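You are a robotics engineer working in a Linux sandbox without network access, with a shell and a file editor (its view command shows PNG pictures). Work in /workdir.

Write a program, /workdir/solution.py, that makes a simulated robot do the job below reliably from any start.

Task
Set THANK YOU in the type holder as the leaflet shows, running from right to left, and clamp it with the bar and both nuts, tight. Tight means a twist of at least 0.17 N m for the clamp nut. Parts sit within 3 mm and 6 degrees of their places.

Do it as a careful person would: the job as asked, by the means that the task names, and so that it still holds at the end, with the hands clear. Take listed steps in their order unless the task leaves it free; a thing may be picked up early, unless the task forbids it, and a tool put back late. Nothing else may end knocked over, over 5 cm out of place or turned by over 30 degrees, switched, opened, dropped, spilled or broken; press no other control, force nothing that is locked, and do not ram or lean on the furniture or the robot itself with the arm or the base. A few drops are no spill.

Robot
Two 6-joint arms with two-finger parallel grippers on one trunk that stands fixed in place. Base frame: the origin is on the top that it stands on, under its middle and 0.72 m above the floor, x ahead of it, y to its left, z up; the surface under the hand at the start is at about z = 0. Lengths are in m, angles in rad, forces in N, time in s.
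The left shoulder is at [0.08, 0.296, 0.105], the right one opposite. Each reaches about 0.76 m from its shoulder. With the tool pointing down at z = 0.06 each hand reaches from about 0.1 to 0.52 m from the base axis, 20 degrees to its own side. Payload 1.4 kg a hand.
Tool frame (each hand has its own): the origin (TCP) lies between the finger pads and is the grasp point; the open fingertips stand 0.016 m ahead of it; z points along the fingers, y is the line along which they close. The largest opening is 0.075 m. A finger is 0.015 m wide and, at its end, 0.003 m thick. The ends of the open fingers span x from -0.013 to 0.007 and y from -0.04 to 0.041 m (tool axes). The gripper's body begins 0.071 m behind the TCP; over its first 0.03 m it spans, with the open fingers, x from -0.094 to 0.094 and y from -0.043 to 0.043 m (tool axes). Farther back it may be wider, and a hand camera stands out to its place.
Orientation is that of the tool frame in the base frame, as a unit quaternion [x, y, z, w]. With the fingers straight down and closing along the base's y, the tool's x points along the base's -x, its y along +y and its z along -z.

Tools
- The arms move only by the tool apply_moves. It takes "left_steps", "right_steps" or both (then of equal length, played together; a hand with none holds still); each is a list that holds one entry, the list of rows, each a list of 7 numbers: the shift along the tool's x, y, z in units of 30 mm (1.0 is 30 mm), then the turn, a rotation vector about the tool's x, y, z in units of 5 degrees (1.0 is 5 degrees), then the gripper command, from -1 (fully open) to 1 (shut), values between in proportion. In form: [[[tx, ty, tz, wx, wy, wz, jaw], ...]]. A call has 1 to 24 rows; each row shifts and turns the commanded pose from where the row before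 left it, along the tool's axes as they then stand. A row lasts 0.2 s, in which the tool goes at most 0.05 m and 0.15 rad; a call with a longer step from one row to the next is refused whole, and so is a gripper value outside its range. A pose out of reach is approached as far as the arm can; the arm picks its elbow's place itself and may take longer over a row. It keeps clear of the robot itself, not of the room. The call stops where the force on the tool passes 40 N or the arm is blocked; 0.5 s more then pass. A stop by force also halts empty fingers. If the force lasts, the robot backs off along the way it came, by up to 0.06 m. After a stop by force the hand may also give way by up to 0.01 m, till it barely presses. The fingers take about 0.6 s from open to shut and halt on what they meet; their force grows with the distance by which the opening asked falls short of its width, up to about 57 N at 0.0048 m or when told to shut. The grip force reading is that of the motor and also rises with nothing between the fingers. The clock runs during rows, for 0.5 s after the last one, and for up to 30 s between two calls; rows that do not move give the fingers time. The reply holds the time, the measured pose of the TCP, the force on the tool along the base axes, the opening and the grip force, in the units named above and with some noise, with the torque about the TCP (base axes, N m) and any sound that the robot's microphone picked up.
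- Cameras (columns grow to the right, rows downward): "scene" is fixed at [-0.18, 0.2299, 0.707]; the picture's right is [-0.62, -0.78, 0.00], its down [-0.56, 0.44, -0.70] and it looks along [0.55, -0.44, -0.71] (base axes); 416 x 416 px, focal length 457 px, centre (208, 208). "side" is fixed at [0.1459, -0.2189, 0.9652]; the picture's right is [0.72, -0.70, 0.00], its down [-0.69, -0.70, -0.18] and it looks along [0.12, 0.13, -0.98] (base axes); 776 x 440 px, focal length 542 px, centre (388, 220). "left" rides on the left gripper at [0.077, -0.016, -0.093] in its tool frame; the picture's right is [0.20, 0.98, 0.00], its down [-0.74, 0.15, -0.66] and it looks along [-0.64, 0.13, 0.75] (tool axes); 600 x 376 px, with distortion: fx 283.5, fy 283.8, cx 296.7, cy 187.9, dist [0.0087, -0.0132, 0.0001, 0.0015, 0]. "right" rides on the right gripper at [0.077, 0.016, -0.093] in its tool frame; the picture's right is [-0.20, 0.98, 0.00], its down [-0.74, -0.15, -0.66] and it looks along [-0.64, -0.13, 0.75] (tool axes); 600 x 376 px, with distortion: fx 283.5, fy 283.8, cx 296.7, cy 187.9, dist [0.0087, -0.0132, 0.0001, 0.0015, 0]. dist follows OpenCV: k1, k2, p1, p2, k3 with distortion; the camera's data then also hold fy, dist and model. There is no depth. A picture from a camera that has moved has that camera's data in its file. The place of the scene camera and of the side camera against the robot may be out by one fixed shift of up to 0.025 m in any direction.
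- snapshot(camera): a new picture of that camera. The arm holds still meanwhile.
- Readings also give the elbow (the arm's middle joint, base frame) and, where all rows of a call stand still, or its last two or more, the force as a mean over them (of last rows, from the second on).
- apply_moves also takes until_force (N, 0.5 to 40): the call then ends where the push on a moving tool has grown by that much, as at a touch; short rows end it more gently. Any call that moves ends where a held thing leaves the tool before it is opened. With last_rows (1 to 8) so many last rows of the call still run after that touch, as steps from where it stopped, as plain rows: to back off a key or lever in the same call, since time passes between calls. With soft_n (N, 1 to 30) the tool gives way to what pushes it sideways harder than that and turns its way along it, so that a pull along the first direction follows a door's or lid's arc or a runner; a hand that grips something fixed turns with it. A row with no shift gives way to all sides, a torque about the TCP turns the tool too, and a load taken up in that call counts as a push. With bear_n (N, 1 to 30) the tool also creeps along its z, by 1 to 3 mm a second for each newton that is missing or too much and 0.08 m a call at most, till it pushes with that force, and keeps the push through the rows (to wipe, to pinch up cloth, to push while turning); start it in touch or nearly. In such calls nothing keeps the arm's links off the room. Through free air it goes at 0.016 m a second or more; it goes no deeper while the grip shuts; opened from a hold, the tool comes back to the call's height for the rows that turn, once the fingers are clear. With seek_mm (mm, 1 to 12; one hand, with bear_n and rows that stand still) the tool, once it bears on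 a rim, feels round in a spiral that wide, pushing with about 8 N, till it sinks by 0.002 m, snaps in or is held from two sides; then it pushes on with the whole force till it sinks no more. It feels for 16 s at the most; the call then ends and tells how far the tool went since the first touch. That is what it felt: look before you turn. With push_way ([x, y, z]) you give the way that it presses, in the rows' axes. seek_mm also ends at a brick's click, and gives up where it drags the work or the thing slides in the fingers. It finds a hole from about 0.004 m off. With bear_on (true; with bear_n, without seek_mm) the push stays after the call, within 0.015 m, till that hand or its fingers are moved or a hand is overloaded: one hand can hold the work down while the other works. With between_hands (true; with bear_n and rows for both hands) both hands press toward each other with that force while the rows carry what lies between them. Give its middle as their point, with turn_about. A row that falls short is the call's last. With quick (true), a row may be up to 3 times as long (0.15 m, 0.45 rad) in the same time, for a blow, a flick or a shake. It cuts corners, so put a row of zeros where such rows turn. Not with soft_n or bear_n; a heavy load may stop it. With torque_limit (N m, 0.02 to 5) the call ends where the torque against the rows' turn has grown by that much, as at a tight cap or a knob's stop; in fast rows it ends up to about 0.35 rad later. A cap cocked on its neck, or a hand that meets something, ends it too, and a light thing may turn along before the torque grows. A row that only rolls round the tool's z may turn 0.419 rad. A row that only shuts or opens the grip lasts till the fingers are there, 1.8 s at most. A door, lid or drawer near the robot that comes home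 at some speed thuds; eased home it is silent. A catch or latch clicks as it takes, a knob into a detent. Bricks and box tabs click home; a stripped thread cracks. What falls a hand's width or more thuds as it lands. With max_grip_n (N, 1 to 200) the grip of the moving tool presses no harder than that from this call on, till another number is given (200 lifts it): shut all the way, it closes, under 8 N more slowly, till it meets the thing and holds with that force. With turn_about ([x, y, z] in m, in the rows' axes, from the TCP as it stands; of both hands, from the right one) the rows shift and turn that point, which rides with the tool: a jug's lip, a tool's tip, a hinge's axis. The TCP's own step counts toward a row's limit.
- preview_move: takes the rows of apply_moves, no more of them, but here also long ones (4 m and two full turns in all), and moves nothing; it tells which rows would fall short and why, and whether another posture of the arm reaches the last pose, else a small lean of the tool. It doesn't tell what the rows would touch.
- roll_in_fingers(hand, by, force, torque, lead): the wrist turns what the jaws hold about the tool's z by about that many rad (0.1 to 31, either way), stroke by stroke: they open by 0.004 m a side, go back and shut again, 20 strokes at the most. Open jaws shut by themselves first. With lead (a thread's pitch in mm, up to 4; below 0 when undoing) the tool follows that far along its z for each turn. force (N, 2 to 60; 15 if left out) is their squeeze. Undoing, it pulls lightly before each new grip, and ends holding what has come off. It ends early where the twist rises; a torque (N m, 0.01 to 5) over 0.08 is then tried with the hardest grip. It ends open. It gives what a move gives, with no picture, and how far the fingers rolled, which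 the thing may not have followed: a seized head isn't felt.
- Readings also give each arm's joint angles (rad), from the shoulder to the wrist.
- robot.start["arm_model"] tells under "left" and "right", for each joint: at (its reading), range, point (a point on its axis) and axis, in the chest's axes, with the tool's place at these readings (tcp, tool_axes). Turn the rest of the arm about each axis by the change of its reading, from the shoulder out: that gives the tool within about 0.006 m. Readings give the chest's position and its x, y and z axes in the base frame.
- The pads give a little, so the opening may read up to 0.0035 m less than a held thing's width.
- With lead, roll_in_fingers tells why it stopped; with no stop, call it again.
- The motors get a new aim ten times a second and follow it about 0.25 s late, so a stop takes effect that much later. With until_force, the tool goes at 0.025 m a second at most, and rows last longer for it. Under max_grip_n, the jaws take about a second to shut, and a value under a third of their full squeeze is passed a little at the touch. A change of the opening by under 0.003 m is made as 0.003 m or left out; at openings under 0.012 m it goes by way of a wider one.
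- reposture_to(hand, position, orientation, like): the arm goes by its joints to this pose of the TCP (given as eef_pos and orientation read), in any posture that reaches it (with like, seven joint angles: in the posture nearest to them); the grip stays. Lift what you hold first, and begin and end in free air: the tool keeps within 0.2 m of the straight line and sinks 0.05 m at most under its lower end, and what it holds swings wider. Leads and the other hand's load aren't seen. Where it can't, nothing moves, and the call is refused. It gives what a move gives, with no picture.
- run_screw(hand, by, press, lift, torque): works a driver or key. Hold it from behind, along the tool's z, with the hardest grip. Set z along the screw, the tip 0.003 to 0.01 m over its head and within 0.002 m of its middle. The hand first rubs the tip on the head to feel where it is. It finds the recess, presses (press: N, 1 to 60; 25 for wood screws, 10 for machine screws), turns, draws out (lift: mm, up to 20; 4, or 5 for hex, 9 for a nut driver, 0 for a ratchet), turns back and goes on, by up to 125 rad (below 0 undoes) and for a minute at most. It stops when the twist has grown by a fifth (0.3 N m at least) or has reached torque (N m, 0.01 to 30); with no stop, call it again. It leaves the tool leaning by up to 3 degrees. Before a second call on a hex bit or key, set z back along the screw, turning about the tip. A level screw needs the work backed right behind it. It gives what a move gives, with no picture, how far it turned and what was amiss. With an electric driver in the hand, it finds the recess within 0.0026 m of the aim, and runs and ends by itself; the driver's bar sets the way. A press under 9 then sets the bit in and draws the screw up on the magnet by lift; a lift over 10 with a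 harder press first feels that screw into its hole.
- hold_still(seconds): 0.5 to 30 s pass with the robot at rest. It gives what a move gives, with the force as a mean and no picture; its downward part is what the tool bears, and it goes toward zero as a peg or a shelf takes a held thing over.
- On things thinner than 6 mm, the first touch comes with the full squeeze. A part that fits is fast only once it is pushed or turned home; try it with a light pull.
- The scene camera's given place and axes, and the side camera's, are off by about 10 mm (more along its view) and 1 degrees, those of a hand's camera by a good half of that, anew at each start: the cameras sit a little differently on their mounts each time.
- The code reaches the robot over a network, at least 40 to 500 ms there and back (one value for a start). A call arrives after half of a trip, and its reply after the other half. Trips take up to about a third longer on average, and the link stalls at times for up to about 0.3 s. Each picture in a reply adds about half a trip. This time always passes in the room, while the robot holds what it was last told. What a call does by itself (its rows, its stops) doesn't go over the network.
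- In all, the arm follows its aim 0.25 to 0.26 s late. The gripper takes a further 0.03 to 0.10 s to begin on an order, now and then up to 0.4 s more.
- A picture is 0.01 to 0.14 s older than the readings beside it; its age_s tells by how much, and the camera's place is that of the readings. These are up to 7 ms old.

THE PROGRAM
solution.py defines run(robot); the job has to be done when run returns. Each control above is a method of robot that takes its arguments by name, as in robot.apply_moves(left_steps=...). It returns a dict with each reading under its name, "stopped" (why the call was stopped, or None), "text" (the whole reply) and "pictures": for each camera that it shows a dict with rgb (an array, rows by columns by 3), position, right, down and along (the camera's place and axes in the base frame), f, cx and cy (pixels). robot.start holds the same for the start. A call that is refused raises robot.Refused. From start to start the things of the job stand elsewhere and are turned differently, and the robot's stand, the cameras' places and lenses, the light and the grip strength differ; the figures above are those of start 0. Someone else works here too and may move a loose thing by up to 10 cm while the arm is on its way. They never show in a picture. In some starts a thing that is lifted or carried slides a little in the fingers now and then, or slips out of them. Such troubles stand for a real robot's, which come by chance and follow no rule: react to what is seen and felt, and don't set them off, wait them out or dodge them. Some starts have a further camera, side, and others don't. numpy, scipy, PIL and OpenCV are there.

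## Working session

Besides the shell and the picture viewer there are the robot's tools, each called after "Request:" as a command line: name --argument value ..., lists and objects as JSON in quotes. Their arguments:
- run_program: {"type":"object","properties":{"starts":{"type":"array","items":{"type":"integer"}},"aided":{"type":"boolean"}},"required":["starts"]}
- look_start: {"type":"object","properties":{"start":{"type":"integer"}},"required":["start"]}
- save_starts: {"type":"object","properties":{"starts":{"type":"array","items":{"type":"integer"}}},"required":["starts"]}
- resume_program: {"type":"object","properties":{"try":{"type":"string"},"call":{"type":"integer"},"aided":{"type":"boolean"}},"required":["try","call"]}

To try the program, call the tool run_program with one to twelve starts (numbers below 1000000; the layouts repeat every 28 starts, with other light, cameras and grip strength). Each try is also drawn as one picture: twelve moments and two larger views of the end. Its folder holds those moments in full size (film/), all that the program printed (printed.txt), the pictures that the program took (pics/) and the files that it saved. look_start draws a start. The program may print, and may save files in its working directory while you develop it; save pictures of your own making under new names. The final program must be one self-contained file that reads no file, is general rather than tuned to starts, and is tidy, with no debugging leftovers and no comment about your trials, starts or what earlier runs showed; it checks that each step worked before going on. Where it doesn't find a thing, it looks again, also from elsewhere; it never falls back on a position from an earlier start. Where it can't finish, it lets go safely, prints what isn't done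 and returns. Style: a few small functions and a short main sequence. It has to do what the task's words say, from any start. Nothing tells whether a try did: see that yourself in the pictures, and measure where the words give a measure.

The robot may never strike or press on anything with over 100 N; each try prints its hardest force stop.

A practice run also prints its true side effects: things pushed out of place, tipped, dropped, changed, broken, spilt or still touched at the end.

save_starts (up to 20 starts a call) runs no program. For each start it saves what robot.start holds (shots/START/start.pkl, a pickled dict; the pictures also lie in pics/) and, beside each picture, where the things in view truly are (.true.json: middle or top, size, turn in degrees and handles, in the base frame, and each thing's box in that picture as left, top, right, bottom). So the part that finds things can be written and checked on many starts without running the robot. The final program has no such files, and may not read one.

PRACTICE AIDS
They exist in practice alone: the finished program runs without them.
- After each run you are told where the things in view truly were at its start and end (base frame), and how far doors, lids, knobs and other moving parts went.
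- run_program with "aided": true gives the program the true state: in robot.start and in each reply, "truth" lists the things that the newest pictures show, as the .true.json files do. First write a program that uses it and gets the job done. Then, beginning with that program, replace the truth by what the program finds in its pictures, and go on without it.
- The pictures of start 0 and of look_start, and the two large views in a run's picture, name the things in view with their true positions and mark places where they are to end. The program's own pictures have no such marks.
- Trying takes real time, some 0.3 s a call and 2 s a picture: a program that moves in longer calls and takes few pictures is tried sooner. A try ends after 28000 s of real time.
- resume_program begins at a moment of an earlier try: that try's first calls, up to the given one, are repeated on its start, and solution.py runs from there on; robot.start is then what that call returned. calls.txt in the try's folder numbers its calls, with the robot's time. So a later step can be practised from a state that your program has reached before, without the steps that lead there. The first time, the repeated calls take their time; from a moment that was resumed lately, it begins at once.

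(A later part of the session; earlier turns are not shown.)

```bash
cd /workdir; cat src/h_hands.py src/i_job.py
```

```text
# ---------------------------------------------------------------- picking and placing

ROUGHLY, CLOSELY = MM * np.array([[2.5, 2.5, 3, 30, 30, 30], [1.2, 1.2, 1, 25, 25, 25]])
FIRM, SLID, TURNED = MM * np.array([[.8, .3, .1, 10, 12, 10], [.2, .3, 2, 10, 80, 10], [1, .5, .7, 30, 80, 30]])
SLANTS = DEG * np.array([0 * EX, *sorted(grid([0, 15, -15, 30, -30], [0], [0, 20, -20]), key=np.linalg.norm)])
SKEWS = frame(SLANTS, PINCH) @ frame(place=-PINCH)  # where room is short, the fingers open less or come askew
SPARES = np.r_[2 * SLACK, SLACK, SLACK + .02 * np.linalg.norm(SLANTS[2:], axis=1)]
PENALTIES = np.r_[0, 3.3, 4 + 10 * np.linalg.norm(SLANTS[2:], axis=1)]


def check_hold(bench):
    """Look at the held part and correct the tool's pose on it, allowing for a slide in the fingers."""
    arm, shape, pose = bench.arm, bench.held.shape, inv(bench.grip)
    view = copy.copy(look(arm))
    view.pose = view.mount

    def fit(across, outward, pitches, spread):
        steps = grid(across, [0], outward, [0], pitches, [0]) * np.repeat([MM, DEG], 3)
        return refine(shape, frame(steps[:, 3:], steps[:, :3] + PINCH) @ shifted(pose, -PINCH), [view], [], spread, (3, 2))[0]

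    found = fit([-.8, 0, .8], [0], [0], FIRM)
    moved = max(fit(np.arange(-6, 7, 1.5), [0], [0], FIRM), fit([0], range(-4, 9, 2), range(-27, 28, 9), SLID), key=lambda part: part.score)
    scores = round(found.score), round(moved.score), 'MOVED' * int(moved.score > 1.45 * found.score + 3)  #DEV
    if moved.score > 1.45 * found.score + 3:
        found = refine(shape, moved.pose[None], [view], [], TURNED)[0]
    print('hold', shape.name, gap(found.pose, pose) * np.repeat([1000, 57.3], 3), *scores[:2], round(found.support, 2), arm.width, scores[2])  #DEV
    if arm.width < 0 or found.support < .3:
        raise Trouble(f'the {shape.name} is not in the hand')
    bench.grip = inv(found.pose)


def grasp(bench, part, aims, openings, grips, widths):
    """Pick a part up at the first of some aims that the arm gets to. The fingers centre it and square it to the grip."""
    arm = bench.arm
    arm.opening = openings[0]
    try:
        chosen = approach(arm, part.pose @ aims, HOVER)
    except Trouble:
        bench.spoilt += 2 * list(part.pose @ aims)
        raise
    aim, arm.opening = aims[chosen], openings[chosen]
    bench.spoilt.append(part.pose @ aim)
    for height, leeway in ((.012, ROUGHLY), (0, CLOSELY)):
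        if not bench.sight(part, [look(arm)]):
            raise Trouble(f'the {part.shape.name} is not where it was')
        arm.reach(lifted(part.pose @ aim, height), leeway)
    arm.grip(0)
    bench.loose.remove(part)
    error = gap(inv(part.pose @ aim) @ arm.tool, np.eye(4)) * [1, 0, 1, 0, 1, 0]
    bench.held, bench.grip = part, grips[chosen] @ frame(error[3:], error[:3])
    arm.follow(shifted(arm.tool, HOVER * EZ))
    print('grasp', chosen, round(widths[chosen] * 1000, 1), arm.width * 1000)  #DEV
    check_hold(bench)
    if not -3.5 * MM < arm.width - widths[chosen] < 1.5 * MM:
        raise Trouble(f'the {part.shape.name} is askew in the hand')
    bench.spoilt.pop()


def carry_over(bench, poses, height):
    """Bring the held part to a height over the first of some poses that the arm gets to; gives its index."""
    return approach(bench.arm, poses @ bench.grip, height, [carry(inv(bench.grip), bench.held.shape.corners)])


def let_go(bench, pose, slack=4 * MM):
    """Relax the arm, open the fingers a little and draw them off the part, which is left at a pose."""
    bench.arm.jump(bench.arm.joints)
    bench.arm.grip(bench.arm.width + 2 * slack)
    part = bench.release(pose)
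    bench.arm.follow(lifted(bench.arm.tool, HOVER))
    return part


class Plan:
    """The ways to get a part to one of its goals from each grip, directly or by stops for a new grip."""

    def __init__(self, bench, part, goals):
        self.bench, self.part, self.goals = bench, part, goals
        self.grips, self.widths, self.holds = grips_of(part.shape)
        self.relief, self.places, self.stops, self.efforts = bench.relief(part), list(bench.free_places(part)), [], []
        self.onward = self.final = self.finishing(self.grips, self.widths, 1.5 * MM).min(0)

    def finishing(self, grips, widths, margin):
        """For each goal and grip, the effort of bringing the part into all of the goal's poses."""
        arm, fit = self.bench.arm, fit_for_work(self.part.shape, grips, margin, bool(self.bench.placed))
        costs, relief = np.full((len(self.goals), len(grips)), np.inf), Relief(arm.walls)
        costs[:, fit] = np.max([[effort(arm, pose @ grips[fit], widths[fit], relief) for pose in goal] for goal in self.goals], 1)
        return costs + 5 * grips[:, 0, 2] ** 2

    def extend(self):
        """Take the stops at one more place into account."""
        shape, place = self.part.shape, self.places.pop(0)
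        upward = self.part.pose[2, 2]
        rests = shape.rests[:1 if upward > .7 or shape is BAR else 4 if upward > -.3 else 6]
        yaws = {BAR: (0, 180), NUT: range(0, 360, 60)}.get(shape, range(0, 360, 30))
        self.stops += [Stop(shape, rest, yaw * DEG, place) for rest in rests for yaw in yaws]
        self.efforts += [stop.efforts(self.bench.arm, self.grips, self.widths, self.relief) for stop in self.stops[len(self.efforts):]]
        self.onward = weigh_stops(self.stops, self.efforts, self.holds, self.final)

    def taking(self, skew, spare):
        """For each grip, the cost of taking the part as it lies with the fingers askew and opened by a spare width."""
        aims = self.grips @ skew
        costs = effort(self.bench.arm, self.part.pose @ aims, self.widths + spare - 2 * SLACK, self.relief) + self.holds
        for i in np.flatnonzero(np.isfinite(costs)):
            costs[i] += 0 if clear_of(self.part.shape.solids, aims[i, None], self.widths[i] + spare) > MM else np.inf
        for tool in self.bench.spoilt:
            costs += 3 * np.exp(-np.sum((gap(self.part.pose @ aims, tool) / np.repeat([.01, .25], 3)) ** 2, 1))
        return costs

    def first_grips(self, directly):
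        """The best ways to take the part: the tool's aims and openings, and the grips and widths that result."""
        taking = []
        for penalty, skew, spare in zip(PENALTIES, SKEWS, SPARES):
            if penalty < np.min(taking, initial=np.inf) + 3:
                taking.append(self.taking(skew, spare) + penalty)
        while self.places and np.isfinite(taking).any() and (taking + self.onward).min() > (14 if self.stops else 5.5 * directly):
            self.extend()
        costs, aims = (taking + self.onward).ravel(), (self.grips @ SKEWS[:len(taking), None]).reshape(-1, 4, 4)
        best = distinct(aims, costs, 20)
        if not best:
            raise Trouble(f'there is no way to grip the {self.part.shape.name}')
        ways, grips = np.divmod(best, len(self.grips))
        print('plan', self.part.shape.name, len(self.stops), costs.min().round(1), 'way', ways[0], len(taking), np.ravel(taking)[best[0]].round(1), 'tool z', (self.part.pose @ aims[best[0]])[:3, 2], aims[best[0]][:3, 3] * 1000)  #DEV
        return aims[best], self.widths[grips] + SPARES[ways], self.grips[grips], self.widths[grips]

    def next_stops(self):
        """The best poses to release the held part in, and those that it comes to rest in."""
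        arm, costs = self.bench.arm, []
        while True:
            costs += [stop.efforts(arm, self.bench.grip[None], np.array([arm.width]), self.relief)[:, 0] for stop in self.stops[len(costs):]]
            totals = np.array([cost + min(stop.rest, 50) for stop, each in zip(self.stops, costs) for cost in each])
            if not self.places or totals.min(initial=np.inf) < 14:
                break
            self.extend()
        poses = np.array([(release, stop.pose) for stop in self.stops for release in stop.releases])
        return poses[distinct(poses[:, 0], totals, 8)].swapaxes(0, 1)


def set_down(bench, plan):
    """Put the held part down where it can be gripped better."""
    arm, (releases, rests) = bench.arm, plan.next_stops()
    best = carry_over(bench, releases, .02)
    print('set_down', best, releases[best][:3, 3] * 1000, releases[best][:3, 2], (releases[best] @ bench.grip)[:3, 2])  #DEV
    with contextlib.suppress(Trouble):
        check_hold(bench)
    arm.reach(shifted(releases[best], .005 * EZ) @ bench.grip, ROUGHLY)
    if gap(bench.carried, releases[best])[2] > .01:
        bench.doubtful.append(releases[best][:3, 3])
        raise Trouble('something is in the way')
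    arm.follow(shifted(releases[best], -2 * MM * EZ) @ bench.grip)
    let_go(bench, rests[best])


def fetch(bench, shape, goals):
    """Get a part into the hand so that it can be put at one of the goals, regripping as needed.

    A goal is a list of poses that the part has to take. Gives the first pose of the goal chosen.
    """
    bench.goals = goals
    for _ in range(7):
        part = bench.find(shape)
        plan = Plan(bench, part, goals)
        grasp(bench, part, *plan.first_grips(part.shape is shape))
        costs = plan.finishing(bench.grip[None], np.array([bench.arm.width]), 0)[:, 0]
        if part.shape is shape and costs.min() < min([np.inf] + [stop.rest + 2 for stop in plan.stops]):
            return goals[costs.argmin(), 0]
        set_down(bench, plan)
    raise Trouble(f'the {shape.name} could not be gripped well')


def rise(arm):
    with contextlib.suppress(Trouble):
        arm.swing(raised(arm, arm.joints), free=False, pace=.4)


def recover(bench):
    """After a mishap, put down what is in the hand, or note where it was lost, and get the hand clear."""
    arm, part = bench.arm, bench.held
    for _ in range(3):
        if bench.held and arm.width > 0:
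            rise(arm)
            with contextlib.suppress(Trouble):
                set_down(bench, Plan(bench, part, bench.goals))
    if arm.opening == 0:
        arm.grip(max(arm.width, .02) + 2 * SLACK)
    if bench.held:
        place = bench.carried[:3, 3]
        bench.release(grounded(part.shape, bench.carried, np.r_[place[:2], ground(place)]))
    rise(arm)


def attempt(step, bench, *arguments):
    """Do a step, starting it anew after a mishap, and with a fresh survey after several."""
    for tries_left in range(7, -1, -1):
        try:
            if tries_left in (4, 1):
                bench.survey()
            return step(bench, *arguments)
        except (Trouble, ValueError, IndexError) as trouble:
            print(f'{step.__name__}: {trouble}')
            if not isinstance(trouble, Trouble): import traceback; print(traceback.format_exc())  #DEV
            recover(bench)
            if not tries_left:
                raise Failure(trouble) from trouble


# ---------------------------------------------------------------- the job

ROW_X = SLOT_X[1] - np.cumsum([shape.width for shape in ROW]) + [shape.width / 2 for shape in ROW]
SEATED_Z = HOLDER_Z + .004
OFF_NUT = 2 * NUT_RADIUS + 2 * SLACK
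TWIST = .26


def seat_type(bench, index):
    """Tip a type into the slot foot first, square it on the wall, and push it up to its neighbour."""
    arm, x = bench.arm, ROW_X[index]
    goal = fetch(bench, ROW[index], frame([[0 * EX, 15 * DEG * EX]], [x, np.mean(SLOT_Y), SLOT_Z]))

    def pose(along_slot, off_wall, over_rim, tilt=0):
        foot = np.array([x, SLOT_Y[0], HOLDER_Z]) + MM * np.array([along_slot, off_wall, over_rim])
        return frame(tilt * DEG * EX, foot) @ frame(place=.0115 * EY)

    def move(*steps):
        for step in steps:
            arm.follow(pose(*step) @ bench.grip)
            print(' step', step, gap(arm.tool, pose(*step) @ bench.grip) * np.repeat([1000, 57.3], 3), arm.reading('ft_force'))  #DEV

    side = 1 if index == len(ROW) - 1 else -6
    carry_over(bench, pose(-6, 3, 3, 12)[None], .015)
    for _ in range(6):
        check_hold(bench)
        arm.reach(pose(-6, 3, 3, 12) @ bench.grip, CLOSELY)
        check_hold(bench)
        move(*[(2, 3, 3, 12)] * (side > 0), (side, 3, -4, 12), (side, -7, -5, 10), (side, -7, -6, -2), (side, -4, -9, -1))
        if bench.carried[2, 3] < HOLDER_Z - .004:
            break
        print('RETRY')  #DEV
        move((side, 0, 8))
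    else:
        raise Trouble(f'the {ROW[index].name} does not go into the slot')
    move((3, 0, -8), (0, 0, -11))
    part = let_go(bench, goal)

    def sits(views):
        return bench.sight(part, views) and np.all(np.abs(gap(part.pose, pose(-1, 0, -9))) < [.003, .002, .002, .09, .09, .09])

    if not (sits([look(arm)]) or sits(bench.close_views(part))):
        raise Trouble(f'the {part.shape.name} does not sit in the slot')
    bench.accept(part)


def peck(bench, entry, leeway, depth):
    """Hover over the pose at which a hole meets its stud, then sink on the shoulder alone, which keeps the aim.

    Gives the pose that the held part gets to.
    """
    arm = bench.arm
    arm.follow(shifted(entry, .007 * EZ) @ bench.grip)
    check_hold(bench)
    tool = entry @ bench.grip
    posture = arm.postures(tool)
    upward = np.eye(6)[1] / arm.slopes(posture)[1, 2]
    arm.reach(arm.tool_at(posture + .004 * upward), leeway, 6)
    arm.swing(arm.posture + (tool[2, 3] - depth - arm.tool[2, 3]) * upward, free=False, pace=.1)
    check_hold(bench)
    print('peck', gap(bench.carried, entry) * np.repeat([1000, 57.3], 3))  #DEV
    return bench.carried


def dithers(count):
    """Small shifts on a widening spiral, for tries after the first ones."""
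    turns = np.maximum(0, np.arange(count) - 2)
    return .5 * MM * np.sqrt(turns)[:, None] * heading(2.4 * turns)


def lay_bar(bench):
    """Lower the bar over both studs."""
    goal = fetch(bench, BAR, frame(np.outer([0, np.pi], EZ), [0, STUD_Y, HOLDER_Z])[:, None])
    entry = shifted(goal, (STUD_Z - HOLDER_Z) * EZ)
    carry_over(bench, entry[None], .018)
    for shift in dithers(14):
        pose = peck(bench, shifted(entry, shift), MM * np.array([.8, .8, 2.5, 20, 10, 7]), .007)
        if carry(pose, np.outer(STUD_X, EX))[:, 2].max() < STUD_Z - .003:
            break
    else:
        raise Trouble('the bar does not go over the studs')
    bench.arm.follow(shifted(goal, -MM * EZ) @ bench.grip)
    let_go(bench, goal, 3 * MM)
    bar = bench.find(BAR)
    if np.abs(carry(bar.pose, BAR.corners) - carry(goal, BAR.corners)).max() > 2.5 * MM:
        raise Trouble('the bar does not lie on the holder')
    bar.pose = goal
    bench.accept(bar)


def nut_height(views, x):
    """How high the nut on a stud is."""
    seeds = frame(place=grid([x], [STUD_Y], np.arange(SEATED_Z, STUD_Z, MM)))
    nut = refine(NUT, seeds, views, [], [.0003, .0003, .002, .01, .01, .1])[0]
    print('nut', nut.pose[:3, 3] * 1000, round(nut.support, 2))  #DEV
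    if nut.support < .45:
        raise Trouble('the nut is not on its stud')
    return nut.pose[2, 3]


def ring(arm, x, height):
    """The postures, in clockwise order, in which the fingers hold a nut on a stud."""
    joints, room = arm.solve(shifted(down(np.arange(0, 360, 7.5) * DEG), [x, STUD_Y, height + .019]))
    joints = joints[room > .15]
    return joints[np.argsort(joints[:, 5])]


def wind_to(arm, x, height, index):
    """Turn the open hand about a nut to one of its postures, a little raised to clear the bar."""
    goal, postures = ring(arm, x, height)[index], ring(arm, x, height + 3 * MM)
    now, then = (np.abs(postures[:, 5] - joints[5]).argmin() for joints in (arm.joints, goal))
    arm.swing(*postures[np.linspace(now, then, abs(now - then) + 1).astype(int)])


def spin(arm, x, height):
    """Turn a nut through one stroke with a grip so light that it slips once the nut is seated."""
    arm.reach(arm.tool_at(ring(arm, x, height)[0]), CLOSELY)
    arm.grip(0, 10)
    with contextlib.suppress(Trouble):
        arm.swing(*ring(arm, x, max(SEATED_Z, height - .6 * MM))[1:], free=False)
    arm.grip(OFF_NUT)


def tighten(arm, x):
    """Turn a seated nut with the full grip; gives the twist beyond what the same turn takes with open fingers."""
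    postures = ring(arm, x, SEATED_Z)
    first = np.abs(postures[:, 5] + 20 * DEG).argmin()

    def twists(lift, limits):
        for posture, limit in zip(postures[first + 1:], limits):
            arm.follow(shifted(arm.tool_at(posture), lift * EZ))
            yield arm.reading('wrist_torque')[2]
            print(' twist', arm.reading('wrist_torque'), limit, arm.reading('ft_force'), [k for k in arm.reply if 'sound' in k])  #DEV
            if arm.reading('wrist_torque')[2] > limit:
                return

    wind_to(arm, x, SEATED_Z, first)
    idle = np.array(list(twists(3 * MM, [np.inf] * 7)))
    wind_to(arm, x, SEATED_Z, first)
    look(arm)
    arm.reach(arm.tool_at(postures[first]), CLOSELY)
    arm.grip(0)
    twist = max(loaded - empty for loaded, empty in zip(twists(0, idle + TWIST), idle))
    arm.grip(OFF_NUT)
    return twist


def put_nut(bench, x):
    """Set a nut on a stud."""
    goal = fetch(bench, NUT, frame(np.outer(np.arange(0, 360, 30) * DEG, EZ), [x, STUD_Y, STUD_Z])[:, None])
    carry_over(bench, goal[None], .015)
    for shift in dithers(10):
        if peck(bench, shifted(goal, shift), MM * np.array([.7, .7, 2.5, 25, 25, 100]), .005)[2, 3] < STUD_Z - MM:
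            break
    else:
        raise Trouble('the nut does not go on its stud')
    bench.arm.grip(OFF_NUT)
    bench.accept(bench.release(goal))


def return_to(bench, nut):
    """Bring the open hand back to a nut that was left on a stud; one that is gone counts as loose again."""
    arm, x, views = bench.arm, nut.middle[0], bench.close_views(nut)
    bench.placed.remove(nut)
    bench.loose.insert(0, nut)
    height = nut_height(views, x)
    bench.accept(nut)
    arm.opening = OFF_NUT
    approach(arm, arm.tool_at(ring(arm, x, height)), HOVER)


def clamp(bench, x):
    """Put a nut on a stud, unless one is there, run it down and tighten it."""
    arm = bench.arm
    if apart(bench.placed[-1].middle, [x, STUD_Y, 0]) < .01:
        return_to(bench, bench.placed[-1])
    else:
        put_nut(bench, x)
    height = nut_height([look(arm)], x)
    for _ in range(18):
        wind_to(arm, x, height, 0)
        height = nut_height([look(arm)], x)
        spin(arm, x, height)
        if height < SEATED_Z + .4 * MM and tighten(arm, x) > .8 * TWIST:
            return rise(arm)
    raise Trouble('the nut does not get tight')


def retire(arm):
    """Take the open hand well away from the work."""
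    with contextlib.suppress(Trouble):
        rise(arm)
        approach(arm, shifted(down(np.array([90, 45, 135]) * DEG), [.1, -.05, .16]), 0)


def run(robot):
    steps = [(f'the {shape.name} at place {index + 1} from the right', seat_type, index) for index, shape in enumerate(ROW)]
    steps += [('the bar', lay_bar), ('the right nut', clamp, STUD_X[0]), ('the left nut', clamp, STUD_X[1])]
    try:
        arm, views = prepare(robot)
        bench = Bench(arm)
        try:
            attempt(Bench.survey, bench, views)
            while steps:
                checkpoint(bench, 14 - len(steps))  #DEV
                attempt(steps[0][1], bench, *steps[0][2:])
                steps.pop(0)
        finally:
            retire(arm)
        print('THANK YOU is set and clamped.')
    except Failure as failure:
        print(f'Stopped, as {failure}. Not done: {", ".join(step[0] for step in steps)}.')
```

```bash
cd /workdir/dev; cat c1.py; echo ------; cat z15.py; echo -----; cat z14.py; echo ----; cat s.sh; cat wrap.py
```

```text
from again import *
from main import *
np.set_printoptions(suppress=True,linewidth=200,precision=2)
ch=Chain(Replay('036_start99').start,'right')
D=list(np.load('../tmp/body.npy'))
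for f in ('037_start99','035_start60','035_start71'):
    for r in pickle.load(open(f'../runs/{f}/prev.pkl','rb')):
        if 'every row' in r[2] or r[2].startswith("right hand would fall short: row 3 (row 3: the arm would meet"):D.append(np.r_[r[0],r[3] if len(r)>3 else .028,'every row' in r[2],0])
D=np.array(D);D=D[np.unique(np.c_[(D[:,:6]/.012).round(),D[:,7]],axis=0,return_index=True)[1]]
Q,W,ok=D[:,:6],D[:,6],D[:,7]>0;L=ch.links(Q);F=L[:,-1]@ch.home
U=inv(L[:,1])@F;bone=unit(ch.points[2]-ch.points[1])
def knuckle(K,U=U):
    p=carry(U,K[:,:3])-ch.points[1]
    return (np.linalg.norm(p-np.maximum(0,p@bone)[...,None]*bone,axis=-1)-K[:,3])*1000
def boxd(P,x,y,z):
    e=np.abs(P)-[x,y,z];return np.linalg.norm(np.maximum(e,0),axis=-1)+np.minimum(e.max(-1),0)
H=hand_points(F,W).astype(np.float32)
plate=boxd((H-[.06,-.3,0])*1000,39,97,72).min(1)
r=np.linalg.norm(H[...,:2],axis=-1);pole=np.min([np.maximum(r-a,H[...,2]-h).min(1) for a,h in ((.055,.045),(.043,.12),(.028,.8))],0)*1000
kn=knuckle(KNUCKLES)
if __name__=='__main__':
    print(len(D),(~ok).sum())
    un=~ok&(kn.min(1)>3)&(plate>3)&(pole>10)
    print('unexplained',un.sum(),'false alarms',(ok&(kn.min(1)<-3)).sum(),(ok&(plate<-3)).sum(),(ok&(pole<3)).sum())
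    for i in np.flatnonzero(un)[::max(1,un.sum()//45)]:print(Q[i],round(W[i]*1000),int(D[i,8]),F[i,:3,3]*1000//1,kn[i]//1,round(plate[i]),round(pole[i]))
------
from again import *
from main import *
import time
np.set_printoptions(suppress=True,linewidth=200,precision=2)
goals=frame([[0 * EX, 15 * DEG * EX]], [ROW_X[10], np.mean(SLOT_Y), SLOT_Z])
for run,tag,at in (('035_start71',0,(-.105,-.124,0)),('034_start83',10,(-.179,-.095,0)),('035_start60',0,(-.152,-.2,0)),('034_start72',6,(-.107,-.2,0))):
    b=bench_of(run,tag);part=min(b.loose,key=lambda p:apart(p.middle,at));arm=b.arm;b.spoilt=[]
    print(run,part.middle*1000)
    t=time.time();p=Plan(b,part,goals)
    A,O,G,W=p.first_grips(True);print(time.time()-t)
    for a,o,g,w in list(zip(A,O,G,W))[:8]:
        T=part.pose@a;print('  ',round(w*1000),round(o*1000),np.degrees(gap(inv(g)@a,np.eye(4))[3:]).round(),T[:3,3]*1000,T[:3,2],*arm.solve(T))
-----
from again import *
from main import *
import time
np.set_printoptions(suppress=True,linewidth=200,precision=2)
b=bench_of('035_start60',0)
part=[p for p in b.loose if p.shape is BAR][0];arm=b.arm
b.loose=[p for p in b.loose if p.shape in (BAR,NUT)]
print(part.pose, arm.walls[0].corners)
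goals=frame(np.outer([0, np.pi], EZ), [0, STUD_Y, HOLDER_Z])[:, None]
t=time.time();p=Plan(b,part,goals)
try:
    g,o=p.first_grips(True)[-2:]
except Trouble as e: print(e);g=o=[]
print(time.time()-t)
for gi,oi in zip(g,o):
    T=part.pose@gi;print(round(oi*1000),T[:3,3]*1000,T[:3,2],T[:3,1],arm.solve(T)[0])
    b.held,b.grip=part,gi;arm.reply=dict(arm.reply,right_gripper_width=oi-.01)
    rel,rest=p.next_stops()
    if len(rel):print('     release bar z',rel[0][:3,2],'tool z',(rel[0]@gi)[:3,2])
tk=effort(arm,part.pose@p.grips,p.widths,p.relief)
for w in sorted(set(p.widths)):
    s=(p.widths==w);print(w,s.sum(),((part.pose@p.grips[s])[:,2,2]<-.5).sum(),np.isfinite(tk[s]).sum(),np.isfinite(p.onward[s]).sum(),(tk+p.onward)[s].min())
----
#!/bin/bash
# s.sh RUNNO: mishaps of all starts in a run
for d in /workdir/runs/$1_start*; do echo "== ${d##*/} $(grep -c RETRY $d/out.txt) retries, $(grep -c set_down $d/out.txt) set_downs, $(grep -c '] bars' $d/out.txt) surveys, $(grep -c '] peck' $d/out.txt) pecks, cp: $(grep CHECKP $d/out.txt | awk '{printf $5" "}')"; grep -E '^\[[0-9]+\] (seat_type|lay_bar|clamp|Stopped|THANK)|Error' $d/out.txt | cut -c1-130; done
import pickle as _pk, sys as _sys, time as _time, traceback as _tb
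class _Logged:
    def __init__(s,robot):
        s._r=robot;s.start=robot.start;s.Refused=robot.Refused;s._f=open('log.pkl','wb');s.n=0;s._put('start',{},robot.start)
    def _put(s,name,kw,r):
        if isinstance(r,dict) and r.get('pictures') and name!='start':
            r=dict(r);r['pictures']={c:{k:v for k,v in p.items() if k!='rgb'} for c,p in r['pictures'].items()}
        _pk.dump((name,kw,r),s._f);s._f.flush()
    def __getattr__(s,name):
        def call(**kw):
            s.n+=1
            try: r=getattr(s._r,name)(**kw)
            except s.Refused as e:
                s._put(name,kw,str(e));raise
            s._put(name,kw,r);return r
        return call
_run=run
def run(robot):
    cv2.setNumThreads(1)
    lg=_Logged(robot);out=_sys.stdout;f=open('out.txt','w',buffering=1)
    class Tee:
        fresh=True
        def write(s,t):
            f.write((f'[{lg.n}] ' if s.fresh else '')+t);s.fresh=t.endswith('\n')
        def flush(s): pass
    _sys.stdout=Tee();t=_time.time()
    np.set_printoptions(suppress=True,linewidth=200,precision=2)
    try: _run(lg)
    except Exception: f.write(_tb.format_exc());out.write(_tb.format_exc()[-600:])
    finally:
        _sys.stdout=out;f.close();print('real',round(_time.time()-t),'cpu',round(_time.process_time()),'|',open('out.txt').read().strip().split('\n')[-1][:200])
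_SH={s.name:s for s in [*LETTERS.values(),UNREAD[0],SPACER,NUT,BAR]}
def checkpoint(bench,tag):
    class P(_pk.Pickler):
        def persistent_id(s,o): return 'robot' if isinstance(o,_Logged) else o.name if isinstance(o,Shape) else o.__name__ if isinstance(o,type) and globals().get(o.__name__) is o and o is not Rotation else None
    with open(f'state_{tag}.pkl','wb') as f:P(f).dump(bench)
    print('CHECKPOINT',tag,'call',bench.arm.robot.n,'t',bench.arm.reply.get('time_s'))
def restore(robot,path):
    class U(_pk.Unpickler):
        def persistent_load(s,k): return robot if k=='robot' else _SH.get(k) or globals()[k]
    return U(open(path,'rb')).load()
```

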